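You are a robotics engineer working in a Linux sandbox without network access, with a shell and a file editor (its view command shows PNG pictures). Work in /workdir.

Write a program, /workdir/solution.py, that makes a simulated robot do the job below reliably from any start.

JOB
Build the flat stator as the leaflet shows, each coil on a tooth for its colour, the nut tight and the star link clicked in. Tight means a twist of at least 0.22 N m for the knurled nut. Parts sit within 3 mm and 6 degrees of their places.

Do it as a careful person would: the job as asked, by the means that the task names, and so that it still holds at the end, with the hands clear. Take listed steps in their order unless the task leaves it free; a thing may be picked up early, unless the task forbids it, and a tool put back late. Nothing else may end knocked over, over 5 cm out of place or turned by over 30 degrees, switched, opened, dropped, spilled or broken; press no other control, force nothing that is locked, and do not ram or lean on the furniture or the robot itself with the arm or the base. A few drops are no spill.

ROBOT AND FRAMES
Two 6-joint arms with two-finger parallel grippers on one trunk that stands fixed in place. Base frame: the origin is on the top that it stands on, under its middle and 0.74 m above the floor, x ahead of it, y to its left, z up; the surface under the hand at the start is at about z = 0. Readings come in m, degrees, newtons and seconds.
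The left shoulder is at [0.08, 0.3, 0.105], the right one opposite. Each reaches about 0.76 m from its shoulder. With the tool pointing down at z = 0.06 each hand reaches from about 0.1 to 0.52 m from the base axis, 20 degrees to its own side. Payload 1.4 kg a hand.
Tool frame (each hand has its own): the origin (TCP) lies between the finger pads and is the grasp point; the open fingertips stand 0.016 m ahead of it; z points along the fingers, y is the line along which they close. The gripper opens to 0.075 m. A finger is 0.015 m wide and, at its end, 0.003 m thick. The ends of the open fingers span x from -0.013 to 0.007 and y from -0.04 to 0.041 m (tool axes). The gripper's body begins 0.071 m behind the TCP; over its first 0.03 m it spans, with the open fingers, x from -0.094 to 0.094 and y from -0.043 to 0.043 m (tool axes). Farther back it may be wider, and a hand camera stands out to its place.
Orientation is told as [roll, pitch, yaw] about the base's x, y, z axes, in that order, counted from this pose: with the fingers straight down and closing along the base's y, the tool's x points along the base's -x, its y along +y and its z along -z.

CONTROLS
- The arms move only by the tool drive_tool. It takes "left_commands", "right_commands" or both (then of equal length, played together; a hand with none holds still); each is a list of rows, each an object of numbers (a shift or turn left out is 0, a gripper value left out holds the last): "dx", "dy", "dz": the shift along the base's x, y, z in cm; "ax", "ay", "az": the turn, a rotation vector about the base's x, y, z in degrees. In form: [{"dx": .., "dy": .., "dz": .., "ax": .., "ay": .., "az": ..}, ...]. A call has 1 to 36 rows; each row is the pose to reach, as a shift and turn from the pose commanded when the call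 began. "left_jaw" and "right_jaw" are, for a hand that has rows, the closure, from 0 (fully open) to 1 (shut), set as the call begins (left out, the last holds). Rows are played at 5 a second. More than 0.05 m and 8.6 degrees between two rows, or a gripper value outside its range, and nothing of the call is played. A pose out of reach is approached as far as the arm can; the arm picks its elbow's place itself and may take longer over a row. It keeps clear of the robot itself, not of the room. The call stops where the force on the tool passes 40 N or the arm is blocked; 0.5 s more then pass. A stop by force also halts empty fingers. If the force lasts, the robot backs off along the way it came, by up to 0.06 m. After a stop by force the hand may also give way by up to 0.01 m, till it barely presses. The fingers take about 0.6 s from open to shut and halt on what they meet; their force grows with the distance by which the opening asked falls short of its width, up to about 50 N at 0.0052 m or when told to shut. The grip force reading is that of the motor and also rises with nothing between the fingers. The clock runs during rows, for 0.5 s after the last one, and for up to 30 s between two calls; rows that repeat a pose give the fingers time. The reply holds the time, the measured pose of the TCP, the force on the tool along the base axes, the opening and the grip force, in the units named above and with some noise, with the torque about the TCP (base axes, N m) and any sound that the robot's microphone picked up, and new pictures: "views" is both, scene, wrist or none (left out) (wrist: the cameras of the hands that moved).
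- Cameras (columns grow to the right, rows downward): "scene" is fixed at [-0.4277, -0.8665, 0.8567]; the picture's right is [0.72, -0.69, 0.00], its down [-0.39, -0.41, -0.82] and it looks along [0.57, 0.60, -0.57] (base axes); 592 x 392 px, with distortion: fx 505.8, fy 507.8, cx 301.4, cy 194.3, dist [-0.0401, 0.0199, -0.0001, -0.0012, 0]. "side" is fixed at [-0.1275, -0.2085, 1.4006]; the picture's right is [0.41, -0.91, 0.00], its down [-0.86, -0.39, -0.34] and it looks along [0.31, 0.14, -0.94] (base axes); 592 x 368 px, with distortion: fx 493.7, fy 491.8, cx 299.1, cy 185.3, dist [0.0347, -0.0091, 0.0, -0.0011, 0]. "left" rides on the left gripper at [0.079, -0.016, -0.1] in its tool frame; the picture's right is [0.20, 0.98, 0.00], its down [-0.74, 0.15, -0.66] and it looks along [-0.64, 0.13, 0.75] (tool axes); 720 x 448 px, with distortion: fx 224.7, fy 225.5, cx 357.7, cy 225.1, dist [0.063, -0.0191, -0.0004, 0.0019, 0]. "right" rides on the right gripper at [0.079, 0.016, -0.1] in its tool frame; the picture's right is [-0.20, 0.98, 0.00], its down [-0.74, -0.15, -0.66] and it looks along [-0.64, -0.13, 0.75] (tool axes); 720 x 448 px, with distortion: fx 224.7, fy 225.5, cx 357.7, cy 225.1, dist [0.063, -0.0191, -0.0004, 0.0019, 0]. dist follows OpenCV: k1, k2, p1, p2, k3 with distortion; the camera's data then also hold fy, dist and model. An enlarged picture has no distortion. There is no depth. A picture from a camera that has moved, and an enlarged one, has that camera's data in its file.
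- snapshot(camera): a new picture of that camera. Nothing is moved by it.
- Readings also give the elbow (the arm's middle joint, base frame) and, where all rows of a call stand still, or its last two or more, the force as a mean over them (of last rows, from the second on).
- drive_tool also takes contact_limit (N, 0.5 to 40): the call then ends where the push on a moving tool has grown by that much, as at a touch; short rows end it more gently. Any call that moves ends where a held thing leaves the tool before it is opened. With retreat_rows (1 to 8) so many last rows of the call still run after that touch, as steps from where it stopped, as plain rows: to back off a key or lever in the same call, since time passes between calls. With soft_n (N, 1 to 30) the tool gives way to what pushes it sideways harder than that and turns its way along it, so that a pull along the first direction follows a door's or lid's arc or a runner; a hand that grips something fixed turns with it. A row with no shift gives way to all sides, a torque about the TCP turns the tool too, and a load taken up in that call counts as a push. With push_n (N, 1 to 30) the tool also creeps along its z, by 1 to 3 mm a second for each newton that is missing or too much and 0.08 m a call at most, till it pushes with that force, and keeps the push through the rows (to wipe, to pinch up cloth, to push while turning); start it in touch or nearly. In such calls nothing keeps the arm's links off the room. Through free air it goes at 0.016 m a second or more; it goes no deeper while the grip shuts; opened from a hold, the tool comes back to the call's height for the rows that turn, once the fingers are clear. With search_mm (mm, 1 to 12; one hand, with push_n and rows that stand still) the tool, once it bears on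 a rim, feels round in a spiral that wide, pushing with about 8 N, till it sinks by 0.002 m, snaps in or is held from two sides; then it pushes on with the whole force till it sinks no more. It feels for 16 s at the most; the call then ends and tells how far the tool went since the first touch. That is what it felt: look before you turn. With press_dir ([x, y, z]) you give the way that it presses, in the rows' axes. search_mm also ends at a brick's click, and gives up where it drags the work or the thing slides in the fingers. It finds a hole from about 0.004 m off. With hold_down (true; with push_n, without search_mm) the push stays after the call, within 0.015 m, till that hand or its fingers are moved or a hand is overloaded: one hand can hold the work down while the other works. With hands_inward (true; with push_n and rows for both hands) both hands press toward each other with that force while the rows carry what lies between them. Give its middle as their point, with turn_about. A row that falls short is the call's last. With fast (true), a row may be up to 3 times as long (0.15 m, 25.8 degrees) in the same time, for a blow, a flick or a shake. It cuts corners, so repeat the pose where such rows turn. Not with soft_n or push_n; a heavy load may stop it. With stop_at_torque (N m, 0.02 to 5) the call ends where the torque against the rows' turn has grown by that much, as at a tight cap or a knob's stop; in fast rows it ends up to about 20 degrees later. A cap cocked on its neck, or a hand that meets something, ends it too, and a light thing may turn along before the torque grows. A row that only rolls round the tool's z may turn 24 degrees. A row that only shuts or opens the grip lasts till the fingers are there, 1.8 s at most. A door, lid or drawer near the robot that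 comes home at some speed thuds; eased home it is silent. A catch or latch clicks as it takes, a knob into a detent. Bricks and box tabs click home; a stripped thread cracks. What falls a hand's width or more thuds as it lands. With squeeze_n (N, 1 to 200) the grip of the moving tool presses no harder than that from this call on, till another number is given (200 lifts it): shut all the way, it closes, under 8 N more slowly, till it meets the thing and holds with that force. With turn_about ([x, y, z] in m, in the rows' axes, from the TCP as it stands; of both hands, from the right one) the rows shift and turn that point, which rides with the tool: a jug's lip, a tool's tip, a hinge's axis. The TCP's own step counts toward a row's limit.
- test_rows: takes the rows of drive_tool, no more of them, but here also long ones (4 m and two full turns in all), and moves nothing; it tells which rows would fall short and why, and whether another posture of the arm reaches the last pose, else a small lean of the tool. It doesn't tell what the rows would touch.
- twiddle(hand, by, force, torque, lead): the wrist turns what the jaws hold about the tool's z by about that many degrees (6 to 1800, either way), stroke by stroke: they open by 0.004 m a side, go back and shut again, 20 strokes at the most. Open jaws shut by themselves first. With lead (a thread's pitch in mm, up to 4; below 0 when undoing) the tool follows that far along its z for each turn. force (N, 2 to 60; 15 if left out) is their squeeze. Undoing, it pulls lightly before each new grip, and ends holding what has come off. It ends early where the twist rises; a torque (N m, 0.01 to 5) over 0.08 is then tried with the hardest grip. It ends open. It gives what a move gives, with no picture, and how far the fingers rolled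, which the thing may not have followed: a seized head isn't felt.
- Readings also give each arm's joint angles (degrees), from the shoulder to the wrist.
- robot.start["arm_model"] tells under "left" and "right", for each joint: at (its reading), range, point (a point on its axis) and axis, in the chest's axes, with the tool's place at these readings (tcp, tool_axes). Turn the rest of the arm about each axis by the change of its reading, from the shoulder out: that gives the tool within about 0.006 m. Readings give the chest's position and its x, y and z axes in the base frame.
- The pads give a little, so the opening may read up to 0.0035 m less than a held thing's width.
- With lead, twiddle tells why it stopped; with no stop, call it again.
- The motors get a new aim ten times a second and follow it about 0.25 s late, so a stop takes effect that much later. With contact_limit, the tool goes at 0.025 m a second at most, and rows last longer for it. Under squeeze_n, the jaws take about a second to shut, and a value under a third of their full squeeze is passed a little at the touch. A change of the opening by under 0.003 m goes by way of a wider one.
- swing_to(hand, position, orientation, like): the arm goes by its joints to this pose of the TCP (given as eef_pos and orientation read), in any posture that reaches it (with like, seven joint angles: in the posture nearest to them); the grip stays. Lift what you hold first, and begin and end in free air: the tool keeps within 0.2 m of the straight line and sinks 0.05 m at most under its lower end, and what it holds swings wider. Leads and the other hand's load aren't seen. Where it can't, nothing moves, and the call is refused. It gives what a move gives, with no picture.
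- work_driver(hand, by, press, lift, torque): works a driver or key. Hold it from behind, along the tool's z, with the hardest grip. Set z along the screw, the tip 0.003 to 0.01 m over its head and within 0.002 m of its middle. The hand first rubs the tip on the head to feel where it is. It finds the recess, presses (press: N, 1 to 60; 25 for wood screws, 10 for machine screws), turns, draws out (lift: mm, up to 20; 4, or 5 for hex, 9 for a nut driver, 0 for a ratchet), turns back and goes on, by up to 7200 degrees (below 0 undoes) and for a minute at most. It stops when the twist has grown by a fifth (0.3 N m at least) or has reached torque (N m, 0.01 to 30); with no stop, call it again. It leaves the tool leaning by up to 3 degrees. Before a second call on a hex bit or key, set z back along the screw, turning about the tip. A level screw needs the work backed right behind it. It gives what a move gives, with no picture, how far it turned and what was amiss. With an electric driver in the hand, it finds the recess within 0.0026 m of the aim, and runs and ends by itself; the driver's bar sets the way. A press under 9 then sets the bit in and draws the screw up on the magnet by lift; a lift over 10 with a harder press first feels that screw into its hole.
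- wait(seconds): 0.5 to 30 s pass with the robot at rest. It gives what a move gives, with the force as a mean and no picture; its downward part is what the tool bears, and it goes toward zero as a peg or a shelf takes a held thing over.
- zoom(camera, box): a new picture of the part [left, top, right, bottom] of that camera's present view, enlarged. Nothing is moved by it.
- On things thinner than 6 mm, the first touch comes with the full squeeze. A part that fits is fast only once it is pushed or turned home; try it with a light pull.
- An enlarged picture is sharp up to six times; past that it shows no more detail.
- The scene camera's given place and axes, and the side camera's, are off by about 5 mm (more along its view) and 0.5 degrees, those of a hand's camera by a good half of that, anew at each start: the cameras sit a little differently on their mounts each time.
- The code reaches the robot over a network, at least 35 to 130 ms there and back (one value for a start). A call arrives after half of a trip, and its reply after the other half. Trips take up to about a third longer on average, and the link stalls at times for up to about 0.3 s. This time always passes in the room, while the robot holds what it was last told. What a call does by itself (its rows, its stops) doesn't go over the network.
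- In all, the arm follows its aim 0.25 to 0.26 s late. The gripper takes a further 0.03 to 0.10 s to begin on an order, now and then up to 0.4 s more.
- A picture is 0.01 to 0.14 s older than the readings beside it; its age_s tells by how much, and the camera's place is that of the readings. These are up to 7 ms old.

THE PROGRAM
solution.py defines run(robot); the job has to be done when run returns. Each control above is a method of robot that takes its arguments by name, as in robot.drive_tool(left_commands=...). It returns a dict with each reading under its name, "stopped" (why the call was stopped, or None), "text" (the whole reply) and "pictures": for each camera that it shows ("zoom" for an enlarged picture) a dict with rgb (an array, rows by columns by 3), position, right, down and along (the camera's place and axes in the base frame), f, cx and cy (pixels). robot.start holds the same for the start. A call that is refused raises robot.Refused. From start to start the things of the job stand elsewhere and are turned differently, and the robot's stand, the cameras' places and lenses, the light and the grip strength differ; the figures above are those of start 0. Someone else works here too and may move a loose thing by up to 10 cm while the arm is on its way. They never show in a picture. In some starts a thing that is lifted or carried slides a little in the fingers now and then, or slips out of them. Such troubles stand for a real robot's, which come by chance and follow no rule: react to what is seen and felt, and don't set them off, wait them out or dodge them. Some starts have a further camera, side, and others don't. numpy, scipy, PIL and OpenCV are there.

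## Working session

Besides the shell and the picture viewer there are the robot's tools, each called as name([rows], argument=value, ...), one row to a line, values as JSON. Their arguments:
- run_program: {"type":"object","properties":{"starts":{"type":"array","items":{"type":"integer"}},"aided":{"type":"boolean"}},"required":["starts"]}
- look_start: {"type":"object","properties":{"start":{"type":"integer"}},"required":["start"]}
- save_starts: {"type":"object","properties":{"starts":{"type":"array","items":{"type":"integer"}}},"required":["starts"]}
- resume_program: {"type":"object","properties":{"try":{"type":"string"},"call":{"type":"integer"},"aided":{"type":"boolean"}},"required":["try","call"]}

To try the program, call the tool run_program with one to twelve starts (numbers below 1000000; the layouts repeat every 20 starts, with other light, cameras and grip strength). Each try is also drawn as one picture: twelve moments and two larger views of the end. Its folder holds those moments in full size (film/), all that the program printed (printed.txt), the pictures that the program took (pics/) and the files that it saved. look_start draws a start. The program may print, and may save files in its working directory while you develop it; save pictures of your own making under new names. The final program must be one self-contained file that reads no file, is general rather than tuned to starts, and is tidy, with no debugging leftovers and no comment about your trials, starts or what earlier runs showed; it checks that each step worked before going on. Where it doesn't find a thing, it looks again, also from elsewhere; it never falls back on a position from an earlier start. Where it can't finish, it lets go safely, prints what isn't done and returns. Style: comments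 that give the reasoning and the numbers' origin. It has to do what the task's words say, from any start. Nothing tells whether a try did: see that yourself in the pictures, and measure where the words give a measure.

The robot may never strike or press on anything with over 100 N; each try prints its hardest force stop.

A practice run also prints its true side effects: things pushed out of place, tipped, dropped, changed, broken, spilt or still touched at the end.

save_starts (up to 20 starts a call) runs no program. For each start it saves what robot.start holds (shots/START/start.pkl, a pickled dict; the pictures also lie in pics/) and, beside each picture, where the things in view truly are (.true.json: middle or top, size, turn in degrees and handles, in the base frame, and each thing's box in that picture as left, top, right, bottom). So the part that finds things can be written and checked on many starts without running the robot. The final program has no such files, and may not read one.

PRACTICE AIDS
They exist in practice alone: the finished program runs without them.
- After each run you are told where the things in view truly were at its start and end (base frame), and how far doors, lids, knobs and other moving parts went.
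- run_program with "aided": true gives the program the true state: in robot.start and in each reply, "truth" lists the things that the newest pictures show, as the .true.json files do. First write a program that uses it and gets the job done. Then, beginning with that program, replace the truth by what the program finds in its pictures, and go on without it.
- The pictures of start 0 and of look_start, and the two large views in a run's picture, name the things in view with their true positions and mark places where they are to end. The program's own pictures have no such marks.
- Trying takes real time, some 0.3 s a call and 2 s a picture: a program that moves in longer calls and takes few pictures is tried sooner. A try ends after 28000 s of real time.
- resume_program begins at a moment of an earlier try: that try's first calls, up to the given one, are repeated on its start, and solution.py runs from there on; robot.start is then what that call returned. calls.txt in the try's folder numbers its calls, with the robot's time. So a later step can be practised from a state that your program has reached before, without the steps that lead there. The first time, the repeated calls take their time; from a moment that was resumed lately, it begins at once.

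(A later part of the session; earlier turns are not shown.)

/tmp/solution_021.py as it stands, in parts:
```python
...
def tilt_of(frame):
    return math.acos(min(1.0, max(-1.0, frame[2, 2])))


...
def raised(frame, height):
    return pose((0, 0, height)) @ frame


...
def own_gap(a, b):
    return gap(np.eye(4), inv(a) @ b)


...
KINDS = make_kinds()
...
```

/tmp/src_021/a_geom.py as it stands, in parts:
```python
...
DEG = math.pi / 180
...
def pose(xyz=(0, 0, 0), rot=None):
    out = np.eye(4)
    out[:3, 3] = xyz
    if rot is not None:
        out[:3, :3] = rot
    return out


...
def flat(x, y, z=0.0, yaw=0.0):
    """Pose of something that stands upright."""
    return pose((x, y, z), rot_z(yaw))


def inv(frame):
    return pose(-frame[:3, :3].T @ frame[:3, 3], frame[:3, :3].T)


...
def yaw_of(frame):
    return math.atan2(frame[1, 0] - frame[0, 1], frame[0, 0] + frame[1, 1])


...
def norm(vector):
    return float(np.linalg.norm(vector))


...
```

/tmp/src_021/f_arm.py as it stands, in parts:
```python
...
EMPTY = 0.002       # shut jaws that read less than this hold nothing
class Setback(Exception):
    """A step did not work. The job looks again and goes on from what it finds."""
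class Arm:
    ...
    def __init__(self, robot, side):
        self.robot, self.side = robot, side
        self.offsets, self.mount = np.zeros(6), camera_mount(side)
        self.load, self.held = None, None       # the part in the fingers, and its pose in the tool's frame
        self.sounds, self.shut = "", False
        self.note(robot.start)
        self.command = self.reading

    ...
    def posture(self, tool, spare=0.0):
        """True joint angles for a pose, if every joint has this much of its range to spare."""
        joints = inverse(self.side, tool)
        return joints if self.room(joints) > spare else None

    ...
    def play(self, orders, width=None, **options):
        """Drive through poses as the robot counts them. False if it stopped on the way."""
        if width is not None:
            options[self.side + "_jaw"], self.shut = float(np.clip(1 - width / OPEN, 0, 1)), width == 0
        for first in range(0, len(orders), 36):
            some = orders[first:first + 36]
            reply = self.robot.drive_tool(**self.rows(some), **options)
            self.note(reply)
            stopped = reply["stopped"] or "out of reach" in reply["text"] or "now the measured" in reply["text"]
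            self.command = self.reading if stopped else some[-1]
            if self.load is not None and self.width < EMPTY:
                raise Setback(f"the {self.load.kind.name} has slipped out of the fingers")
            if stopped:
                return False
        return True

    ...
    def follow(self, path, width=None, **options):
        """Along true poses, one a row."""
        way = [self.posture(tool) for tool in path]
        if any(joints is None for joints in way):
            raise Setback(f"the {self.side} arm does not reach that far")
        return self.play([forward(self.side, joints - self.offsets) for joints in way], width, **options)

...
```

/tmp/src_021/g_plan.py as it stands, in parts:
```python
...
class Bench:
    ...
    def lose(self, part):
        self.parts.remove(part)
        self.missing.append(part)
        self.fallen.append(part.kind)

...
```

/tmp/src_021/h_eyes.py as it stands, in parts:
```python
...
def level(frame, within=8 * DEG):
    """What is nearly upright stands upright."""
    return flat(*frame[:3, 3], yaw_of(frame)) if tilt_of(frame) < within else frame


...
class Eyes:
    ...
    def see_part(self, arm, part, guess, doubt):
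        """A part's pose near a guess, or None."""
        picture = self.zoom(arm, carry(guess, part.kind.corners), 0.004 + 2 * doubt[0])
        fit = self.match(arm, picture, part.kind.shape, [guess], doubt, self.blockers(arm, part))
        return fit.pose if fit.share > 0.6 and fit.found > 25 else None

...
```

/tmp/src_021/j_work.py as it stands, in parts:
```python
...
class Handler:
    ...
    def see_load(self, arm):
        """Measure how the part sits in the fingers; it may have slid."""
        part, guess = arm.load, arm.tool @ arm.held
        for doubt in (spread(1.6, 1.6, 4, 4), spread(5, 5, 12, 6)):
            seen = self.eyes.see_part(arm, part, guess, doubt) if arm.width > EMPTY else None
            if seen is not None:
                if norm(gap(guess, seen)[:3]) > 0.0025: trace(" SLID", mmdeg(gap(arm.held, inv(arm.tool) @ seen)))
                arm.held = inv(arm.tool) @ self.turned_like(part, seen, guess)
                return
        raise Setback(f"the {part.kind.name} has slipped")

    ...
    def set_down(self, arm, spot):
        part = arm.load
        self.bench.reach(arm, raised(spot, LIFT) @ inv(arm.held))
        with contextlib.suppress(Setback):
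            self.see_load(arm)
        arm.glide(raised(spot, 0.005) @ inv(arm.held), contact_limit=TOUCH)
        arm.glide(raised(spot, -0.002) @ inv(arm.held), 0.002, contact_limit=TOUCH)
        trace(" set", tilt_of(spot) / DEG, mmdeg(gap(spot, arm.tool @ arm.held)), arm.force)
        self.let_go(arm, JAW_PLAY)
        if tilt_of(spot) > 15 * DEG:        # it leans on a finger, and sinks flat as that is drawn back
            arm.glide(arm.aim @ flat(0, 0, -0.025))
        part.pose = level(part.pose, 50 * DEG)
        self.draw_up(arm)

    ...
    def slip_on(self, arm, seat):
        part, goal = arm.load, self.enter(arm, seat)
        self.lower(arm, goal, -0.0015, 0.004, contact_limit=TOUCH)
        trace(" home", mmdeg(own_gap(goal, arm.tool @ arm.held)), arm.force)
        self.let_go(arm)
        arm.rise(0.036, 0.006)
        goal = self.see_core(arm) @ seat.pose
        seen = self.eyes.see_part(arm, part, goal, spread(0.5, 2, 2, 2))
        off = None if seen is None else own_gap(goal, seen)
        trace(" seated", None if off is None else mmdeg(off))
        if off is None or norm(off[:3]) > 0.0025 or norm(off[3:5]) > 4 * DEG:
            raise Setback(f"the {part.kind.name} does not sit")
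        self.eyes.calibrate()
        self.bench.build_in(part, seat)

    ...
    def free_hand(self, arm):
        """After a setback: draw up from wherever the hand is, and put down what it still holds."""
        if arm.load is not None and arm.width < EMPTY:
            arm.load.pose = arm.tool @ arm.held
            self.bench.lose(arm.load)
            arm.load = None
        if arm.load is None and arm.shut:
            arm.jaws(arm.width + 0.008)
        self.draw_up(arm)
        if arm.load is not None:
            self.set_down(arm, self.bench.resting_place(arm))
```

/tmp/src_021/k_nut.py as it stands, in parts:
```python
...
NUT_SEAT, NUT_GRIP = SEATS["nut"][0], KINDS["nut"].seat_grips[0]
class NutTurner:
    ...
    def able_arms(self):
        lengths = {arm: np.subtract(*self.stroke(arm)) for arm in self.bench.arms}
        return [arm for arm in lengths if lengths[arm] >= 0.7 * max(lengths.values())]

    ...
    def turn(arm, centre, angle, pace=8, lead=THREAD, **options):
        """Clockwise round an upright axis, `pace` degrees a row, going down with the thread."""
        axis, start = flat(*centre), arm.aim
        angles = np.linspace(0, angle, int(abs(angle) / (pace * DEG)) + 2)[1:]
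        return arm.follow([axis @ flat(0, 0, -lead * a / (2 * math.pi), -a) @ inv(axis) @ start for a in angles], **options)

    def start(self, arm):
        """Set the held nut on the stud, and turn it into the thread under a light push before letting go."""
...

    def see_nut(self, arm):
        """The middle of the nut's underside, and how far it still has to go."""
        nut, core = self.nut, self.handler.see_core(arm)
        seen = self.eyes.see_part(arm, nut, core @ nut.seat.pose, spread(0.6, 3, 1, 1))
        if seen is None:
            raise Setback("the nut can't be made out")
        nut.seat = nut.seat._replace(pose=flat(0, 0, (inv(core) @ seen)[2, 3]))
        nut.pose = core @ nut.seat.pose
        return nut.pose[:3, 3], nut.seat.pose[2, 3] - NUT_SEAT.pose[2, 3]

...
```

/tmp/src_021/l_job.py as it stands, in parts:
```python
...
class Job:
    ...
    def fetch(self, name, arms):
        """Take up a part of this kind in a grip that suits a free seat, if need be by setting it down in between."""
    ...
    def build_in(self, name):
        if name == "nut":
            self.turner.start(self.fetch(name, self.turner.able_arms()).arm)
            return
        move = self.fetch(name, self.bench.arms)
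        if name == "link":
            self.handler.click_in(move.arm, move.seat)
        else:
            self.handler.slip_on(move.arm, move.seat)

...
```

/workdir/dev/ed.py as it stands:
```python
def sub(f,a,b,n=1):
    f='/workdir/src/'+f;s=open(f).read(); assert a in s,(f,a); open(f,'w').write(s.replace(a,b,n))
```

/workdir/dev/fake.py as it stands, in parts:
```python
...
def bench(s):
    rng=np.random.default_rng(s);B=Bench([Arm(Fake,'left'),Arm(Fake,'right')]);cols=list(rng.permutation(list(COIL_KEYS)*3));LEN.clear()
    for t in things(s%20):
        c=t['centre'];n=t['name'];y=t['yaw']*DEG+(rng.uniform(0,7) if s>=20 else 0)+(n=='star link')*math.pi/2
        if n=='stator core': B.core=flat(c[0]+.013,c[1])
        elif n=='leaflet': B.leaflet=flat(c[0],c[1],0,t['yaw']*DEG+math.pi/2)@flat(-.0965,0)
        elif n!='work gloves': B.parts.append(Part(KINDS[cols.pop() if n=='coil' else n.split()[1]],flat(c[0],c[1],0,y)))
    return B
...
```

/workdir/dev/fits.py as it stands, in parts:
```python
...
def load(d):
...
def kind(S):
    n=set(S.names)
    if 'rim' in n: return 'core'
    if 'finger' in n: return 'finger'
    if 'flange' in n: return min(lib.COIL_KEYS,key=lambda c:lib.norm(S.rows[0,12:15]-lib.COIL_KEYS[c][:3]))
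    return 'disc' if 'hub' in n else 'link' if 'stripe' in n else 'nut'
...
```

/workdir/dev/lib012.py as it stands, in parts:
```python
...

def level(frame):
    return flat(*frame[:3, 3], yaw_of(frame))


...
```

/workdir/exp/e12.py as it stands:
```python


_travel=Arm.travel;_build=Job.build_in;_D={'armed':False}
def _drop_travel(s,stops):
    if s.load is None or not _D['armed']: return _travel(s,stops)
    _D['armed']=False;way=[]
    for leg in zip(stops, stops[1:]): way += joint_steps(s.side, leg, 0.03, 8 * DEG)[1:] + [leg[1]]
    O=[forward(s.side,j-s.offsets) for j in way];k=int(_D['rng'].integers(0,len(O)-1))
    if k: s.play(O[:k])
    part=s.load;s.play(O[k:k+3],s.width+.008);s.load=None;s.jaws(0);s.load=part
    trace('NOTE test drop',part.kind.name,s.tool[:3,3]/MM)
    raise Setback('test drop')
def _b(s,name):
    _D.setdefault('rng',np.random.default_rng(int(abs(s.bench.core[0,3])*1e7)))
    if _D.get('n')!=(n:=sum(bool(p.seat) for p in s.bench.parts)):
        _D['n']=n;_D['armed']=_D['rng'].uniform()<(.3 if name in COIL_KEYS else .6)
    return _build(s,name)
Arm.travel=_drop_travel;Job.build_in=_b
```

```bash
cd /workdir/runs; for d in 021_*; do echo == $d; awk '/pick knurled/{f=1} /stroke/{f=0} f' $d/trace.txt | grep -E "held|started|line" | cut -c1-60; done; cat ../src/d_vision.py
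```

```text
== 021_start14
387  held 33.10 [0. 0. 0. 0. 0. 0.]
401  held 32.40 [ 0.1 -0.2  0.   1.  -1.1  0. ]
404  line [ 1.1  3.4 19.8  0.5 -1.2  0. ] [-2.6 -2.2 -2. ]
407  line [ 0.8  0.6 12.1  1.2 -0.8 -0. ] [ 0.4 -0.3 -0.9]
410  line [ 0.6 -0.3 10.1  0.1 -0.3  0. ] [2.6 2.5 0.3]
413  line [-0.4  0.4 11.3  0.3  0.1 -0. ] [ 3.   1.9 -0.2]
417  started [ 0.8  0.   7.5  1.6 -2.1  0. ] [ 4.1 -0.6  3.4
== 021_start18
364  held 33.00 [-0.   0.5  0.2 -0.2 -0.3 -0. ]
367  line [ 3.6 -0.5 22.1  0.7 -0.5  0. ] [-1.7 -0.9 -0.5]
370  line [ 3.7 -0.  12.4  0.4 -1.6 -0. ] [-0.2  0.3 -0.7]
373  line [ 0.1 -0.6 12.1 -1.1  1.   0. ] [3.  3.8 0.4]
377  started [ 0.1 -0.1  8.1 -0.6 -0.1 -0. ] [5.9 2.4 1.6]
== 021_start19
406  held 33.30 [0.7 0.  0.4 0.2 0.2 0. ]
409  line [ 1.   1.4 20.1  2.  -1.7 -0. ] [-2.1 -1.8 -2.1]
412  line [ 0.1 -0.1 10.1 -1.3 -0.5  0. ] [ 4.1  2.  -0.5]
415  line [-0.2 -0.6 12.6 -0.6 -0.2 -0. ] [-3.9 -3.8 -1.4]
419  started [ 0.4 -0.1  7.9  0.2 -1.1  0. ] [ 2.9 -1.   3.7
== 021_start20
411  held 33.30 [ 0.1 -0.6  0.6  0.9 -1.4 -0.2]
425  held 32.90 [ 0.9 -0.6 -0.7  0.6 -1.5  0. ]
428  line [ 2.3  2.9 19.9  1.4 -1.1  0. ] [-2.9 -3.8 -1.4]
431  line [-0.9 -1.5  9.7  0.  -0.8  0. ] [ 4.5  3.5 -0.1]
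434  line [ 0.3 -0.   8.9  0.3 -0.5  0. ] [ 0.4 -1.4 -4.9]
437  line [-0.2  0.4 11.7  0.3  0.3 -0. ] [ 1.2 -0.9 -3.2]
441  started [ 0.5 -0.1  7.7  0.4 -0.8 -0. ] [-0.8 -1.6  2.3
== 021_start21
401  held 33.10 [-0.4  0.6  0.5 -0.9 -0.8 -0. ]
419  held 33.40 [-1.2 -0.6 -0.5  0.5 -0.6 -0. ]
422  line [ 2.9  2.1 19.8  2.9 -4.5  0. ] [-3.8  3.1 -3. ]
425  line [-0.3 -0.1  9.3  1.3  0.4 -0. ] [-3.   1.3 -4.6]
428  line [ 0.4  1.1 11.6  0.7 -0.1 -0. ] [ 6.1 -1.3  0.7]
431  line [ 0.4  0.7 11.8 -0.8  0.4 -0. ] [-1.7  0.8 -2.2]
446  held 33.30 [-1.  -0.6 -0.1  0.4 -0.3  0. ]
449  line [-0.1 -0.5 21.4 -0.4 -0.7  0. ] [-4.1  2.3 -2.3]
452  line [ 0.1  0.9 12.7 -0.2 -0.8  0. ] [-0.8 -1.3 -0.5]
455  line [ 0.9  0.4 12.2  0.1  0.3  0. ] [-1.3  0.4  0.3]
459  started [ 0.8 -0.   7.3 -0.2 -1.1 -0. ] [ 2.5 -4.1  5.7
== 021_start23
412  held 33.00 [ 0.2  0.2 -0.2 -0.1  0.3 -0. ]
415  line [ 2.9  0.4 20.6  0.6 -1.3  0. ] [-3.  -1.2 -1.2]
418  line [ 1.   0.2 11.9 -1.3 -1.  -0. ] [2.6 1.5 0.2]
421  line [-0.4  0.4 12.2 -1.  -0.5 -0. ] [-2.6 -2.  -2.2]
425  started [ 0.3 -0.2  7.8 -0.7 -1.2 -0. ] [2.6 0.3 2.8]
== 021_start24
475  held 33.60 [-1.   0.1  0.6  0.2  0.6 -0. ]
478  line [ 2.4  0.3 22.2  0.9 -0.4 -0. ] [-3.2 -2.3 -1.6]
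481  line [ 1.3 -0.7 13.3  0.   0.2 -0. ] [0.2 1.1 0.8]
484  line [-0.1  0.4 11.1 -0.4 -0.1 -0. ] [-1.7 -0.1 -2.5]
488  started [ 0.6 -0.1  7.7 -0.4 -1.7 -0. ] [2.9 2.2 3.3]
== 021_start25
385  held 33.10 [-0.  -0.  -1.9  0.1  0.1  0. ]
405  held 33.10 [-0.7  0.9 -0.5 -0.1 -1.2  0. ]
408  line [ 0.4  3.  20.6  0.9 -0.8 -0. ] [-3.3  1.7 -2.6]
411  line [ 0.7  0.6 11.1  0.6  0.2 -0. ] [ 1.7 -2.1 -0.2]
414  line [ 0.6  0.5 11.2  0.4  0.1  0. ] [ 2.9 -1.6 -1. ]
418  started [ 0.6  0.1  7.7  0.6 -0.7 -0. ] [ 1.9 -2.4  4.7
== 021_start27
369  held 32.80 [-0.8  0.6  0.3 -0.2 -0.8 -0. ]
372  line [ 0.3 -0.  21.7 -0.9  0.7 -0. ] [-3.9 -4.3 -1.7]
375  line [-0.3  0.2 13.2  0.2  0.6  0. ] [1.9 2.2 0.6]
379  started [ 0.1 -0.2  8.1 -1.1  0.1 -0. ] [3.2 3.2 2. ]
== 021_start28
425  held 32.20 [-0.9  0.   0.8  0.1 -0.  -0. ]
428  line [ 0.7  1.4 18.9  0.2 -1.   0. ] [1.8 2.1 0.5]
431  line [ 0.7  1.9 11.7 -0.5 -1.3 -0. ] [ 1.1  0.3 -0.3]
434  line [ 1.   1.4 11.3 -0.3 -0.3  0. ] [-2.5 -1.5 -0.7]
437  line [-0.6 -0.9 12.9  0.1  1.1 -0. ] [-3.2 -2.5 -1.3]
441  started [-0.1 -0.1  8.3  0.   0.3  0. ] [-1.6 -2.8  3.9
== 021_start35
381  held 33.40 [-0.3 -0.1  0.4 -0.3 -1.2  0. ]
384  line [ 1.3  1.3 20.3 -0.2 -0.1 -0. ] [-2.4 -1.8 -1.8]
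387  line [ 0.7  0.4 13.4 -0.3  0.3  0. ] [-0.4  0.1 -0.7]
391  started [ 0.1  0.1  8.3  0.9 -0.1 -0. ] [2.7 0.6 4.9]
== 021_start36
390  held 33.00 [-0.  -0.3  2.1  0.1 -1.3  0. ]
393  line [-0.6  0.5 17.1  0.2 -2.6  0. ] [3.  1.8 1.1]
396  line [-0.1 -0.4 11.6  0.1 -0.4  0. ] [-2.2 -2.7 -1.8]
400  started [ 0.3 -0.1  7.7 -1.1 -0.8 -0. ] [4.1 0.3 5.4]


# --------------------------------------------------------------- pictures

class Picture:
    """A picture without lens distortion. Poses handed to it are in the camera's frame."""

    def __init__(self, data, gains=(1, 1, 1)):
        rgb = np.ascontiguousarray(data["rgb"])
        self.f, self.centre = data["f"], np.array([data["cx"], data["cy"]]) - 0.5
        if data.get("dist") is not None:
            plain = np.array([[self.f, 0, self.centre[0]], [0, self.f, self.centre[1]], [0, 0, 1]])
            lens = plain.copy()
            lens[1, 1] = data["fy"]
            maps = cv2.initUndistortRectifyMap(lens, np.asarray(data["dist"], float), None, plain,
                                               rgb.shape[1::-1], cv2.CV_32FC1)
            rgb = cv2.remap(rgb, *maps, cv2.INTER_LINEAR, borderMode=cv2.BORDER_REPLICATE)
        self.rgb = rgb.astype(np.float32) * np.float32(gains)
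        self.size = np.array(rgb.shape[1::-1])
        axes = Rotation.from_matrix(np.column_stack([data["right"], data["down"], data["along"]]))
        self.place = pose(data["position"], axes.as_matrix())

    def pixels(self, points):
        return self.centre + self.f * points[..., :2] / np.maximum(points[..., 2:], 1e-3)

    def shows(self, pixels, border=3):
        return ((pixels >= border) & (pixels <= self.size - 1 - border)).all(axis=-1)

    def colours(self, pixels):
        pixels = pixels.astype(np.float32)
        return cv2.remap(self.rgb, pixels[..., 0], pixels[..., 1], cv2.INTER_LINEAR,
                         borderMode=cv2.BORDER_REPLICATE)


def hidden(points, lumps):
    """Which points have one of the lumps between them and the camera."""
    out = np.zeros(len(points), bool)
    for planes in lumps:
        slope = points @ planes[:, :3].T
        slope[slope == 0] = 1e-12
        cut = -planes[:, 3] / slope
        enter = np.where(slope < 0, cut, 0).max(axis=1, initial=0)
        leave = np.where(slope > 0, cut, 1).min(axis=1, initial=0.999)
        out |= enter < leave
    return out


def edges_in_view(picture, shape, frame, blockers):
    """Numbers of the shape's edge points that the picture should show."""
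    rows, eye = shape.rows, inv(frame)[:3, 3]
    sight = eye - rows[:, :3]
    sight /= np.linalg.norm(sight, axis=1, keepdims=True)
    points = carry(frame, rows[:, :3])
    facing = ((sight * rows[:, 6:9]).sum(1) > 0.12) & ((sight * rows[:, 9:12]).sum(1) > 0.05)
    chosen = np.flatnonzero(facing & (points[:, 2] > 0.02) & picture.shows(picture.pixels(points)))
    return chosen[~hidden(points[chosen], placed(shape.lumps, frame) + list(blockers))]


def edge_geometry(picture, rows, frame):
    """Pixels, outward normals in the picture, and how far a step of the pose moves each along its normal."""
    points = carry(frame, rows[:, :3])
    pixels = picture.pixels(points)
    along = picture.pixels(points + rows[:, 3:6] @ frame[:3, :3].T * 1e-4) - pixels
    along /= np.linalg.norm(along, axis=1, keepdims=True) + 1e-12
    normals = np.column_stack([-along[:, 1], along[:, 0]])
    depth = points[:, 2:]
    pull = np.hstack([normals, -(normals * points[:, :2]).sum(1, keepdims=True) / depth]) * picture.f / depth
    pull = pull @ frame[:3, :3]
    return pixels, normals, np.hstack([pull, np.cross(rows[:, :3], pull)])


EDGE_MIN = 1.2      # grey levels a pixel; the grain gives about a third of this


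def nearest_edges(picture, pixels, normals, keys, reach):
    """Offset (pixels) and strength of the best edge near each point; strength 0 where there is none."""
    across = np.arange(-reach - 3, reach + 4)[None, :, None] * normals[:, None]
    along = normals[:, None, ::-1] * [1, -1]
    colours = sum(picture.colours(pixels[:, None] + across + along * s) for s in (-2, -1, 0, 1, 2)) / 5
    level = (colours * keys[:, None, :3]).sum(axis=2)
    fall = (2 * (level[:, 1:-3] - level[:, 3:-1]) + level[:, :-4] - level[:, 4:]) / 8
    before, here, after = fall[:, :-2], fall[:, 1:-1], fall[:, 2:]
    coloured = (keys[:, 3:] == 0) | (level[:, :-6] > 4)
    peaks = np.where((here >= before) & (here > after) & (here > EDGE_MIN) & coloured, here, 0)
    steps = np.arange(-reach, reach + 1)
    best = np.arange(len(pixels)), np.argmax(np.sqrt(peaks) * np.exp(-0.7 * (steps / reach) ** 2), axis=1)
    curve = np.minimum(before[best] - 2 * here[best] + after[best], -1e-6)
    return steps[best[1]] + np.clip(0.5 * (before[best] - after[best]) / curve, -1, 1), peaks[best]


def nudged(frame, step):
    """The pose after a step of six numbers in its own axes."""
    return frame @ pose(step[:3], rot_of(step[3:]))


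def own_gap(a, b):
    return gap(np.eye(4), inv(a) @ b)


def spread(shift_mm, height_mm, tilt_deg, turn_deg):
    """How far a pose may be off, in the thing's own axes."""
    return np.array([shift_mm * MM, shift_mm * MM, height_mm * MM, tilt_deg * DEG, tilt_deg * DEG, turn_deg * DEG])


def fit_shape(picture, shape, frame, doubt, reach, blockers=(), expected=None):
    """Pull a pose onto the edges in the picture, looking at first `reach` pixels to each side.

    `doubt` ties it loosely to the expected pose. The result tells the pose, the
    share of the edge points in view that were found, their number, and how well
    each way of moving is pinned (the inverse of the covariance).
    """
    expected = frame if expected is None else expected
    tie = np.diag(doubt ** -2.0)
    reaches = [3, 2, 2]
    while reaches[0] < reach:
        reaches.insert(0, min(math.ceil(reaches[0] * 1.5), math.ceil(reach)))
    for span in reaches[:1] + reaches:
        rows = shape.rows[edges_in_view(picture, shape, frame, blockers)]
        if len(rows) < 12:
            return SimpleNamespace(pose=frame, share=0.0, found=0, firmness=np.zeros((6, 6)))
        pixels, normals, slopes = edge_geometry(picture, rows, frame)
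        offsets, strengths = nearest_edges(picture, pixels, normals, rows[:, 12:], span)
        # Neighbouring points err together, so all of them count as 40 at the most.
        trust = np.minimum(strengths / 5, 1) * min(1, 40 / len(rows))
        scale, step = max(0.4, span / 5), np.zeros(6)
        for _ in range(4):
            weights = trust / (scale ** 2 + (offsets - slopes @ step) ** 2)
            firmness = slopes.T @ (slopes * weights[:, None])
            step = np.linalg.solve(firmness + tie, slopes.T @ (weights * offsets) + tie @ own_gap(frame, expected))
        frame = nudged(frame, step)
    slack = max(1.0, shape.roughness * picture.f / frame[2, 3])
    found = (strengths > 0) & (abs(offsets - slopes @ step) < slack)
    return SimpleNamespace(pose=frame, share=float(found.mean()), found=int(found.sum()), firmness=firmness)


def slide_shape(picture, shape, frame, reach, blockers=(), steps=16):
    """The pose slid across the picture, by up to `reach` pixels, to where its edges meet most; and their score."""
    rows = shape.rows[edges_in_view(picture, shape, frame, blockers)]
    if len(rows) < 12:
        return frame, 0.0
    rows = rows[::math.ceil(len(rows) / 200)]
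    pixels, normals, _ = edge_geometry(picture, rows, frame)
    stride = max(1.0, reach / steps)
    line = np.arange(-steps, steps + 1) * stride
    line = line[abs(line) < reach + 0.5]
    shifts = np.stack(np.meshgrid(line, line), axis=-1).reshape(-1, 2)
    middle, across = pixels[:, None] + shifts, normals[:, None] * (1 + stride)
    fall = ((picture.colours(middle - across) - picture.colours(middle + across)) * rows[:, None, 12:15]).sum(2)
    scores = np.clip(fall, -10, 25).mean(axis=0)
    shift = shifts[np.argmax(scores)]
    middle = pixels.mean(axis=0) - picture.centre
    rays = [np.append(p, picture.f) / math.hypot(*p, picture.f) for p in (middle, middle + shift)]
    return pose(rot=rot_of(np.cross(*rays))) @ frame, float(scores.max())
```

```bash
cd /workdir/dev; python3 - <<'E'
from ed import sub
sub('f_arm.py','''        self.sounds, self.shut = "", False
''','''        self.dropped = None     # a part that has slipped out, till the job has taken note of it
        self.sounds, self.shut = "", False
''')
sub('f_arm.py','''            if self.load is not None and self.width < EMPTY:
                raise Setback(f"the {self.load.kind.name} has slipped out of the fingers")
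''','''            if self.load is not None and (self.width < EMPTY or "left the tool" in reply["text"]):
                self.dropped, self.load = self.load, None
                self.dropped.pose = self.tool @ self.held
                raise Setback(f"the {self.dropped.kind.name} has slipped out of the fingers")
''')
sub('j_work.py','''        if arm.load is not None and arm.width < EMPTY:
            arm.load.pose = arm.tool @ arm.held
            self.bench.lose(arm.load)
            arm.load = None
''','''        if arm.dropped is not None:
            self.bench.lose(arm.dropped)
            arm.dropped = None
''')
sub('j_work.py','''seen = self.eyes.see_part(arm, part, guess, doubt) if arm.width > EMPTY else None''','''seen = self.eyes.see_part(arm, part, guess, doubt)''')
sub('j_work.py','''        if off is None or norm(off[:3]) > 0.0025 or norm(off[3:5]) > 4 * DEG:
''','''        # Nothing can lie below its seat, so a reading of too low is not held against it.
        if off is None or norm(off[:2]) > 0.0025 or off[2] > 0.0025 or norm(off[3:5]) > 5 * DEG:
''')
sub('j_work.py','''        part.pose = level(part.pose, 50 * DEG)
''','''        part.pose = flat(*part.pose[:2, 3], 0, yaw_of(part.pose))
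''')
sub('k_nut.py','''        """Clockwise round an upright axis, `pace` degrees a row, going down with the thread."""
''','''        """Clockwise round an upright axis as far as the arm can, `pace` degrees a row, going down with the thread."""
''')
sub('k_nut.py','''        return arm.follow([axis @ flat(0, 0, -lead * a / (2 * math.pi), -a) @ inv(axis) @ start for a in angles], **options)
''','''        path = [axis @ flat(0, 0, -lead * a / (2 * math.pi), -a) @ inv(axis) @ start for a in angles]
        return arm.follow(list(itertools.takewhile(lambda tool: arm.posture(tool) is not None, path)), **options)
''')
E
grep -n "level(" ../src/*.py
```

```text
../src/h_eyes.py:30:def level(frame, within=8 * DEG):
../src/h_eyes.py:176:        eye, frame = arm.camera[:3, 3], level(fit.pose)
../src/j_work.py:50:            part.pose = level(self.turned_like(part, seen, part.pose))
```

```bash
cd /workdir/dev; python3 - <<'E'
from ed import sub
sub('j_work.py','''        part.pose = flat(*part.pose[:2, 3], 0, yaw_of(part.pose))
''','''        if tilt_of(spot) < 50 * DEG:
            part.pose = flat(*part.pose[:2, 3], 0, yaw_of(part.pose))
''')
sub('h_eyes.py','''def level(frame, within=8 * DEG):''','''def level(frame):''')
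sub('h_eyes.py','''if tilt_of(frame) < within else frame''','''if tilt_of(frame) < 8 * DEG else frame''')
sub('k_nut.py','''    def see_nut(self, arm):''','''    def on_stud(self):
        """A nut that has slipped out over the stud is already where it begins."""
        for part in self.bench.parts:
            off = own_gap(self.bench.core @ NUT_SEAT.pose, part.pose)
            if part.kind is KINDS["nut"] and norm(off[:2]) < 0.005 and tilt_of(part.pose) < 8 * DEG:
                self.nut, part.seat = part, NUT_SEAT._replace(pose=raised(NUT_SEAT.pose, NUT_SEAT.entry))
        return self.nut is not None

    def see_nut(self, arm):''')
sub('l_job.py','''            self.turner.start(self.fetch(name, self.turner.able_arms()).arm)
            return
''','''            if not self.turner.on_stud():
                self.turner.start(self.fetch(name, self.turner.able_arms()).arm)
            return
''')
E
./mk.sh exp/e12.py; cp /tmp/solution_021.py /workdir/exp/solution_021.py
```

```text
(no output)
```

run_program(starts=[102,111,117,106,109,110,112,113])

```text
start 102: the program ran to its end; ended at 816 s after 615 calls; force stops 0; side effects: none; picture: runs/022_start102/film.png
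truly, at the start (base frame, m): coil middle [0.074, 0.127, 0.01], turned -52.0 degrees; coil middle [0.134, -0.233, 0.01], turned 83.0 degrees; coil middle [0.208, 0.294, 0.01], turned 168.0 degrees; coil middle [0.21, -0.342, 0.01], turned -20.0 degrees; coil middle [0.11, -0.027, 0.01], turned -72.0 degrees; coil middle [0.33, -0.2, 0.01], turned 79.0 degrees; coil middle [0.354, 0.094, 0.01], turned 179.0 degrees; coil middle [0.396, -0.053, 0.01], turned 171.0 degrees; coil middle [0.219, -0.209, 0.01], turned -27.0 degrees; clamp disc middle [0.352, 0.356, 0.008], turned -28.0 degrees; knurled nut middle [0.316, -0.339, 0.007], turned 0.0 degrees; star link middle [0.372, -0.263, 0.012], turned 176.0 degrees; work gloves middle [0.524, 0.398, 0.013], turned -82.0 degrees; leaflet middle [0.536, -0.034, 0.133], turned -90.0 degrees; stator core middle [0.255, -0.05, 0.031], turned -90.0 degrees
truly, at the end (base frame, m): coil middle [0.293, -0.007, 0.024], turned 60.0 degrees; coil middle [0.315, -0.067, 0.024], turned -20.0 degrees; coil middle [0.315, -0.033, 0.024], turned 19.0 degrees; coil middle [0.293, -0.094, 0.024], turned -61.0 degrees; coil middle [0.26, -0.001, 0.024], turned 100.0 degrees; coil middle [0.23, -0.017, 0.024], turned 140.0 degrees; coil middle [0.218, -0.05, 0.024], turned 180.0 degrees; coil middle [0.229, -0.082, 0.024], turned -141.0 degrees; coil middle [0.259, -0.099, 0.024], turned -100.0 degrees; clamp disc middle [0.268, -0.051, 0.041], turned 10.0 degrees; knurled nut middle [0.268, -0.05, 0.056], turned -139.0 degrees; star link middle [0.177, -0.049, 0.033], turned -90.0 degrees; work gloves middle [0.524, 0.398, 0.013], turned -82.0 degrees; stator core middle [0.254, -0.05, 0.031], turned -90.0 degrees
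Setback: test drop.
Setback: the red coil has slipped out of the fingers.
Setback: test drop.
Setback: the red coil has slipped out of the fingers.
Setback: test drop.
Setback: the yellow coil has slipped out of the fingers.
Setback: the yellow coil is not where it was.
Setback: no clear way for the right arm.
Setback: test drop.
Setback: the knurled nut has slipped out of the fingers.
The stator is built.
calls 616 wall 1104 cpu 70

start 111: the program ran to its end; ended at 975 s after 754 calls; force stops 0; side effects: none; picture: runs/022_start111/film.png
truly, at the start (base frame, m): coil middle [0.491, -0.086, 0.01], turned -15.0 degrees; coil middle [0.448, -0.296, 0.01], turned 122.0 degrees; coil middle [0.136, 0.073, 0.01], turned 173.0 degrees; coil middle [0.46, -0.366, 0.01], turned 157.0 degrees; coil middle [0.366, 0.046, 0.01], turned 36.0 degrees; coil middle [0.201, -0.096, 0.01], turned -158.0 degrees; coil middle [0.294, 0.084, 0.01], turned 36.0 degrees; coil middle [0.061, 0.133, 0.01], turned 13.0 degrees; coil middle [0.229, -0.458, 0.01], turned 50.0 degrees; clamp disc middle [0.415, 0.256, 0.008], turned 121.0 degrees; knurled nut middle [0.315, -0.321, 0.007], turned 145.0 degrees; star link middle [0.204, -0.196, 0.012], turned 48.0 degrees; stator core middle [0.355, -0.1, 0.031], turned -90.0 degrees; work gloves middle [0.624, 0.348, 0.013], turned -82.0 degrees; leaflet middle [0.634, -0.095, 0.133], turned -90.0 degrees
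truly, at the end (base frame, m): coil middle [0.318, -0.101, 0.024], turned 180.0 degrees; coil middle [0.329, -0.132, 0.024], turned -140.0 degrees; coil middle [0.414, -0.083, 0.024], turned 20.0 degrees; coil middle [0.392, -0.144, 0.024], turned -60.0 degrees; coil middle [0.36, -0.052, 0.024], turned 100.0 degrees; coil middle [0.358, -0.149, 0.024], turned -100.0 degrees; coil middle [0.393, -0.058, 0.024], turned 60.0 degrees; coil middle [0.414, -0.118, 0.024], turned -20.0 degrees; coil middle [0.33, -0.068, 0.024], turned 140.0 degrees; clamp disc middle [0.367, -0.101, 0.041], turned -122.0 degrees; knurled nut middle [0.367, -0.101, 0.056], turned -8.0 degrees; star link middle [0.34, -0.245, 0.013], turned -47.0 degrees; work gloves middle [0.624, 0.348, 0.013], turned -82.0 degrees; stator core middle [0.354, -0.101, 0.031], turned -90.0 degrees
Setback: test drop.
Setback: the red coil has slipped out of the fingers.
Setback: test drop.
Setback: the red coil has slipped out of the fingers.
Setback: test drop.
Setback: the red coil has slipped out of the fingers.
Setback: test drop.
Setback: the yellow coil has slipped out of the fingers.
Setback: test drop.
Setback: the blue coil has slipped out of the fingers.
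Setback: test drop.
Setback: the blue coil has slipped out of the fingers.
Setback: test drop.
Setback: the clamp disc has slipped out of the fingers.
Setback: the star link is not where it was.
Setback: test drop.
Setback: the star link has slipped out of the fingers.
Setback: the fingers missed the star link.
Setback: the fingers missed the star link.
Setback: the fingers missed the star link.
Setback: the fingers missed the star link.
Setback: the fingers missed the star link.
Not done: the star link.
calls 755 wall 1258 cpu 104

start 117: the program ran to its end; ended at 674 s after 519 calls; force stops 0; side effects: none; picture: runs/022_start117/film.png
truly, at the start (base frame, m): coil middle [0.311, 0.288, 0.01], turned 118.0 degrees; coil middle [0.169, -0.043, 0.01], turned 126.0 degrees; coil middle [0.237, 0.321, 0.01], turned -121.0 degrees; coil middle [0.17, -0.212, 0.01], turned 165.0 degrees; coil middle [0.45, 0.218, 0.01], turned 135.0 degrees; coil middle [0.291, -0.152, 0.01], turned 170.0 degrees; coil middle [0.207, 0.222, 0.01], turned 14.0 degrees; coil middle [0.345, 0.17, 0.01], turned 146.0 degrees; coil middle [0.404, -0.259, 0.01], turned -66.0 degrees; clamp disc middle [0.439, 0.324, 0.008], turned -76.0 degrees; knurled nut middle [0.493, 0.073, 0.007], turned -163.0 degrees; star link middle [0.465, -0.168, 0.012], turned -179.0 degrees; work gloves middle [0.624, 0.448, 0.013], turned -82.0 degrees; stator core middle [0.355, 0.0, 0.031], turned -90.0 degrees; leaflet middle [0.632, 0.0, 0.133], turned -90.0 degrees
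truly, at the end (base frame, m): coil middle [0.393, -0.043, 0.024], turned -60.0 degrees; coil middle [0.33, -0.032, 0.024], turned -141.0 degrees; coil middle [0.33, 0.033, 0.024], turned 140.0 degrees; coil middle [0.319, 0.001, 0.024], turned 179.0 degrees; coil middle [0.36, 0.049, 0.024], turned 100.0 degrees; coil middle [0.416, 0.016, 0.024], turned 19.0 degrees; coil middle [0.394, 0.042, 0.024], turned 60.0 degrees; coil middle [0.416, -0.018, 0.024], turned -20.0 degrees; coil middle [0.359, -0.049, 0.024], turned -100.0 degrees; clamp disc middle [0.369, 0.0, 0.041], turned -104.0 degrees; knurled nut middle [0.369, 0.0, 0.056], turned -6.0 degrees; star link middle [0.278, 0.001, 0.033], turned -91.0 degrees; work gloves middle [0.624, 0.448, 0.013], turned -82.0 degrees
Setback: test drop.
Setback: the yellow coil has slipped out of the fingers.
The stator is built.
calls 520 wall 865 cpu 43

start 106: the program ran to its end; ended at 1052 s after 784 calls; force stops 0; side effects: none; picture: runs/022_start106/film.png
truly, at the start (base frame, m): coil middle [0.431, 0.186, 0.01], turned 35.0 degrees; coil middle [0.124, 0.06, 0.01], turned 59.0 degrees; coil middle [0.141, 0.357, 0.01], turned -176.0 degrees; coil middle [0.313, -0.375, 0.01], turned -168.0 degrees; coil middle [0.395, 0.252, 0.01], turned -82.0 degrees; coil middle [0.196, -0.246, 0.01], turned 96.0 degrees; coil middle [0.124, 0.208, 0.01], turned 3.0 degrees; coil middle [0.291, 0.261, 0.01], turned -14.0 degrees; coil middle [0.404, -0.233, 0.01], turned 52.0 degrees; clamp disc middle [0.316, 0.399, 0.008], turned -85.0 degrees; knurled nut middle [0.363, -0.134, 0.007], turned -73.0 degrees; star link middle [0.359, -0.298, 0.012], turned 123.0 degrees; stator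 core middle [0.305, 0.05, 0.031], turned -90.0 degrees; leaflet middle [0.58, 0.067, 0.133], turned -90.0 degrees; work gloves middle [0.574, 0.498, 0.013], turned -82.0 degrees
truly, at the end (base frame, m): coil middle [0.343, 0.007, 0.024], turned -60.0 degrees; coil middle [0.309, 0.1, 0.024], turned 100.0 degrees; coil middle [0.365, 0.067, 0.024], turned 20.0 degrees; coil middle [0.268, 0.05, 0.024], turned -180.0 degrees; coil middle [0.28, 0.018, 0.024], turned -140.0 degrees; coil middle [0.309, 0.001, 0.024], turned -100.0 degrees; coil middle [0.344, 0.093, 0.024], turned 60.0 degrees; coil middle [0.28, 0.082, 0.024], turned 140.0 degrees; clamp disc middle [0.319, 0.05, 0.041], turned 52.0 degrees; knurled nut middle [0.318, 0.05, 0.056], turned -14.0 degrees; star link middle [0.227, 0.05, 0.033], turned -89.0 degrees; stator core middle [0.305, 0.05, 0.031], turned -90.0 degrees; leaflet middle [0.58, 0.067, 0.133], turned -90.0 degrees
Setback: test drop.
Setback: the red coil has slipped out of the fingers.
Setback: test drop.
Setback: the red coil has slipped out of the fingers.
Setback: test drop.
Setback: the yellow coil has slipped out of the fingers.
Setback: test drop.
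Setback: the yellow coil has slipped out of the fingers.
Setback: test drop.
Setback: the blue coil has slipped out of the fingers.
Setback: test drop.
Setback: the clamp disc has slipped out of the fingers.
Setback: test drop.
Setback: the knurled nut has slipped out of the fingers.
Setback: test drop.
Setback: the star link has slipped out of the fingers.
Setback: row 1 steps farther than a row can; nothing moved.
Setback: row 1 steps farther than a row can; nothing moved.
Setback: row 1 steps farther than a row can; nothing moved.
Setback: row 1 steps farther than a row can; nothing moved.
Setback: row 1 steps farther than a row can; nothing moved.
Setback: row 1 steps farther than a row can; nothing moved.
Setback: row 1 steps farther than a row can; nothing moved.
Setback: row 1 steps farther than a row can; nothing moved.
Setback: row 1 steps farther than a row can; nothing moved.
The stator is built.
calls 785 wall 1397 cpu 105

start 109: the program ran to its end; ended at 925 s after 671 calls; force stops 0; side effects: none; picture: runs/022_start109/film.png
truly, at the start (base frame, m): coil middle [0.212, -0.105, 0.01], turned -12.0 degrees; coil middle [0.501, -0.422, 0.01], turned -72.0 degrees; coil middle [0.132, 0.116, 0.01], turned 108.0 degrees; coil middle [0.614, -0.332, 0.01], turned -104.0 degrees; coil middle [0.268, 0.033, 0.01], turned 101.0 degrees; coil middle [0.136, -0.218, 0.01], turned 3.0 degrees; coil middle [0.136, -0.052, 0.01], turned 86.0 degrees; coil middle [0.393, 0.058, 0.01], turned 58.0 degrees; coil middle [0.418, -0.295, 0.01], turned 27.0 degrees; clamp disc middle [0.305, 0.305, 0.008], turned 137.0 degrees; knurled nut middle [0.377, -0.427, 0.007], turned -57.0 degrees; star link middle [0.492, -0.16, 0.012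], turned -48.0 degrees; stator core middle [0.355, -0.1, 0.031], turned -90.0 degrees; work gloves middle [0.624, 0.348, 0.013], turned -82.0 degrees; leaflet middle [0.628, -0.077, 0.133], turned -89.0 degrees
truly, at the end (base frame, m): coil middle [0.393, -0.143, 0.024], turned -60.0 degrees; coil middle [0.33, -0.132, 0.024], turned -140.0 degrees; coil middle [0.415, -0.084, 0.024], turned 20.0 degrees; coil middle [0.318, -0.099, 0.024], turned 180.0 degrees; coil middle [0.36, -0.051, 0.024], turned 100.0 degrees; coil middle [0.33, -0.067, 0.024], turned 140.0 degrees; coil middle [0.392, -0.057, 0.024], turned 60.0 degrees; coil middle [0.415, -0.117, 0.024], turned -20.0 degrees; coil middle [0.359, -0.149, 0.024], turned -100.0 degrees; clamp disc middle [0.368, -0.101, 0.041], turned -2.0 degrees; knurled nut middle [0.368, -0.1, 0.056], turned 171.0 degrees; star link middle [0.277, -0.1, 0.033], turned -90.0 degrees; work gloves middle [0.624, 0.348, 0.013], turned -82.0 degrees; stator core middle [0.355, -0.1, 0.031], turned -90.0 degrees
Setback: test drop.
Setback: the red coil has slipped out of the fingers.
Setback: test drop.
Setback: the blue coil has slipped out of the fingers.
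Setback: test drop.
Setback: the blue coil has slipped out of the fingers.
Setback: test drop.
Setback: the clamp disc has slipped out of the fingers.
Setback: test drop.
Setback: the knurled nut has slipped out of the fingers.
Setback: test drop.
Setback: the star link has slipped out of the fingers.
Setback: row 1 steps farther than a row can; nothing moved.
The stator is built.
calls 672 wall 1169 cpu 84

start 110: the program ran to its end; ended at 3557 s after 1478 calls; force stops 0; side effects: none; picture: runs/022_start110/film.png
truly, at the start (base frame, m): coil middle [0.153, 0.225, 0.01], turned 64.0 degrees; coil middle [0.021, -0.125, 0.01], turned -123.0 degrees; coil middle [0.373, 0.207, 0.01], turned 141.0 degrees; coil middle [0.127, -0.179, 0.01], turned 118.0 degrees; coil middle [0.301, 0.418, 0.01], turned -50.0 degrees; coil middle [0.324, -0.237, 0.01], turned 96.0 degrees; coil middle [0.269, 0.328, 0.01], turned -62.0 degrees; coil middle [0.14, -0.021, 0.01], turned -4.0 degrees; coil middle [0.392, -0.11, 0.01], turned -110.0 degrees; clamp disc middle [0.383, 0.318, 0.008], turned -7.0 degrees; knurled nut middle [0.238, -0.113, 0.007], turned 94.0 degrees; star link middle [0.306, -0.146, 0.012], turned -23.0 degrees; leaflet middle [0.57, 0.077, 0.133], turned -87.0 degrees; stator core middle [0.305, 0.05, 0.031], turned -90.0 degrees; work gloves middle [0.574, 0.498, 0.013], turned -82.0 degrees
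truly, at the end (base frame, m): coil middle [0.346, 0.092, 0.024], turned 60.0 degrees; coil middle [0.367, 0.032, 0.024], turned -20.0 degrees; coil middle [0.367, 0.066, 0.024], turned 20.0 degrees; coil middle [0.344, 0.006, 0.024], turned -60.0 degrees; coil middle [0.282, 0.018, 0.024], turned -140.0 degrees; coil middle [0.283, 0.082, 0.024], turned 140.0 degrees; coil middle [0.27, 0.05, 0.024], turned 179.0 degrees; coil middle [0.313, 0.098, 0.024], turned 100.0 degrees; coil middle [0.311, 0.0, 0.024], turned -100.0 degrees; clamp disc middle [0.32, 0.049, 0.042], turned -53.0 degrees; knurled nut middle [0.321, 0.049, 0.056], turned 125.0 degrees; star link middle [0.306, -0.146, 0.012], turned -23.0 degrees; work gloves middle [0.574, 0.498, 0.013], turned -82.0 degrees; stator core middle [0.307, 0.05, 0.031], turned -90.0 degrees
Setback: test drop.
Setback: the blue coil has slipped out of the fingers.
Setback: test drop.
Setback: the knurled nut has slipped out of the fingers.
Setback: the nut won't come tight.
Setback: the nut won't come tight.
Setback: the nut won't come tight.
Setback: the nut won't come tight.
Setback: the nut won't come tight.
Setback: the nut won't come tight.
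Setback: the nut won't come tight.
Setback: the nut won't come tight.
Not done: tightening the nut, the star link.
calls 1479 wall 9221 cpu 75

start 112: the program ran to its end; ended at 175 s after 156 calls; force stops 0; side effects: none; picture: runs/022_start112/film.png
truly, at the start (base frame, m): coil middle [0.161, 0.221, 0.01], turned 162.0 degrees; coil middle [0.087, -0.107, 0.01], turned 99.0 degrees; coil middle [0.157, 0.048, 0.01], turned 27.0 degrees; coil middle [0.398, -0.202, 0.01], turned -34.0 degrees; coil middle [0.376, 0.134, 0.01], turned 116.0 degrees; coil middle [0.319, -0.159, 0.01], turned 70.0 degrees; coil middle [0.246, 0.373, 0.01], turned 109.0 degrees; coil middle [0.413, 0.222, 0.01], turned 94.0 degrees; coil middle [0.483, -0.237, 0.01], turned -10.0 degrees; clamp disc middle [0.346, 0.362, 0.008], turned 173.0 degrees; knurled nut middle [0.314, -0.316, 0.007], turned 146.0 degrees; star link middle [0.3, -0.425, 0.012], turned -88.0 degrees; work gloves middle [0.624, 0.448, 0.013], turned -82.0 degrees; stator core middle [0.355, 0.0, 0.031], turned -90.0 degrees; leaflet middle [0.632, 0.0, 0.133], turned -90.0 degrees
truly, at the end (base frame, m): coil middle [0.131, 0.296, 0.01], turned 155.0 degrees; coil middle [0.087, -0.107, 0.01], turned 99.0 degrees; coil middle [0.157, 0.048, 0.01], turned 27.0 degrees; coil middle [0.393, -0.044, 0.024], turned -60.0 degrees; coil middle [0.376, 0.134, 0.01], turned 116.0 degrees; coil middle [0.319, -0.159, 0.01], turned 70.0 degrees; coil middle [0.393, 0.043, 0.024], turned 60.0 degrees; coil middle [0.413, 0.222, 0.01], turned 94.0 degrees; coil middle [0.483, -0.237, 0.01], turned -10.0 degrees; clamp disc middle [0.346, 0.362, 0.008], turned 173.0 degrees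; knurled nut middle [0.314, -0.316, 0.007], turned 146.0 degrees; star link middle [0.3, -0.425, 0.012], turned -88.0 degrees; work gloves middle [0.624, 0.448, 0.013], turned -82.0 degrees
Setback: the red coil is not where it was.
Setback: the next part is out of sight or out of reach.
Setback: the next part is out of sight or out of reach.
Setback: the next part is out of sight or out of reach.
Setback: the next part is out of sight or out of reach.
Setback: the next part is out of sight or out of reach.
Setback: the next part is out of sight or out of reach.
Setback: the next part is out of sight or out of reach.
Setback: the next part is out of sight or out of reach.
Not done: the red coil, the yellow coil, the yellow coil, the yellow coil, the blue coil, the blue coil, the blue coil, the clamp disc, the knurled nut, tightening the nut, the star link.
calls 157 wall 250 cpu 34

start 113: the program ran to its end; ended at 981 s after 710 calls; force stops 0; side effects: none; picture: runs/022_start113/film.png
truly, at the start (base frame, m): coil middle [0.172, -0.051, 0.01], turned 65.0 degrees; coil middle [0.191, -0.224, 0.01], turned -80.0 degrees; coil middle [0.18, 0.045, 0.01], turned -15.0 degrees; coil middle [0.518, -0.418, 0.01], turned 99.0 degrees; coil middle [0.397, 0.328, 0.01], turned 82.0 degrees; coil middle [0.291, -0.398, 0.01], turned 120.0 degrees; coil middle [0.203, 0.151, 0.01], turned 163.0 degrees; coil middle [0.398, 0.245, 0.01], turned 73.0 degrees; coil middle [0.432, -0.44, 0.01], turned -138.0 degrees; clamp disc middle [0.258, 0.275, 0.008], turned -153.0 degrees; knurled nut middle [0.32, -0.483, 0.007], turned 110.0 degrees; star link middle [0.32, -0.241, 0.012], turned -54.0 degrees; stator core middle [0.355, -0.1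, 0.031], turned -90.0 degrees; work gloves middle [0.624, 0.348, 0.013], turned -82.0 degrees; leaflet middle [0.591, -0.089, 0.133], turned -96.0 degrees
truly, at the end (base frame, m): coil middle [0.393, -0.144, 0.024], turned -60.0 degrees; coil middle [0.33, -0.132, 0.024], turned -140.0 degrees; coil middle [0.359, -0.149, 0.024], turned -100.0 degrees; coil middle [0.318, -0.099, 0.024], turned 180.0 degrees; coil middle [0.414, -0.117, 0.024], turned -20.0 degrees; coil middle [0.329, -0.067, 0.024], turned 140.0 degrees; coil middle [0.393, -0.057, 0.024], turned 59.0 degrees; coil middle [0.36, -0.051, 0.024], turned 100.0 degrees; coil middle [0.415, -0.083, 0.024], turned 20.0 degrees; clamp disc middle [0.369, -0.1, 0.041], turned -73.0 degrees; knurled nut middle [0.368, -0.1, 0.056], turned -78.0 degrees; star link middle [0.277, -0.099, 0.033], turned -89.0 degrees; work gloves middle [0.624, 0.348, 0.013], turned -82.0 degrees; stator core middle [0.355, -0.1, 0.031], turned -90.0 degrees
Setback: test drop.
Setback: the red coil has slipped out of the fingers.
Setback: the red coil has slipped out of the fingers.
Setback: the red coil has slipped out of the fingers.
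Setback: the red coil is not where it was.
Setback: test drop.
Setback: the yellow coil has slipped out of the fingers.
Setback: test drop.
Setback: the blue coil has slipped out of the fingers.
Setback: test drop.
Setback: the clamp disc has slipped out of the fingers.
Setback: test drop.
Setback: the knurled nut has slipped out of the fingers.
Setback: test drop.
Setback: the star link has slipped out of the fingers.
Setback: row 1 steps farther than a row can; nothing moved.
The stator is built.
calls 711 wall 1321 cpu 98
```

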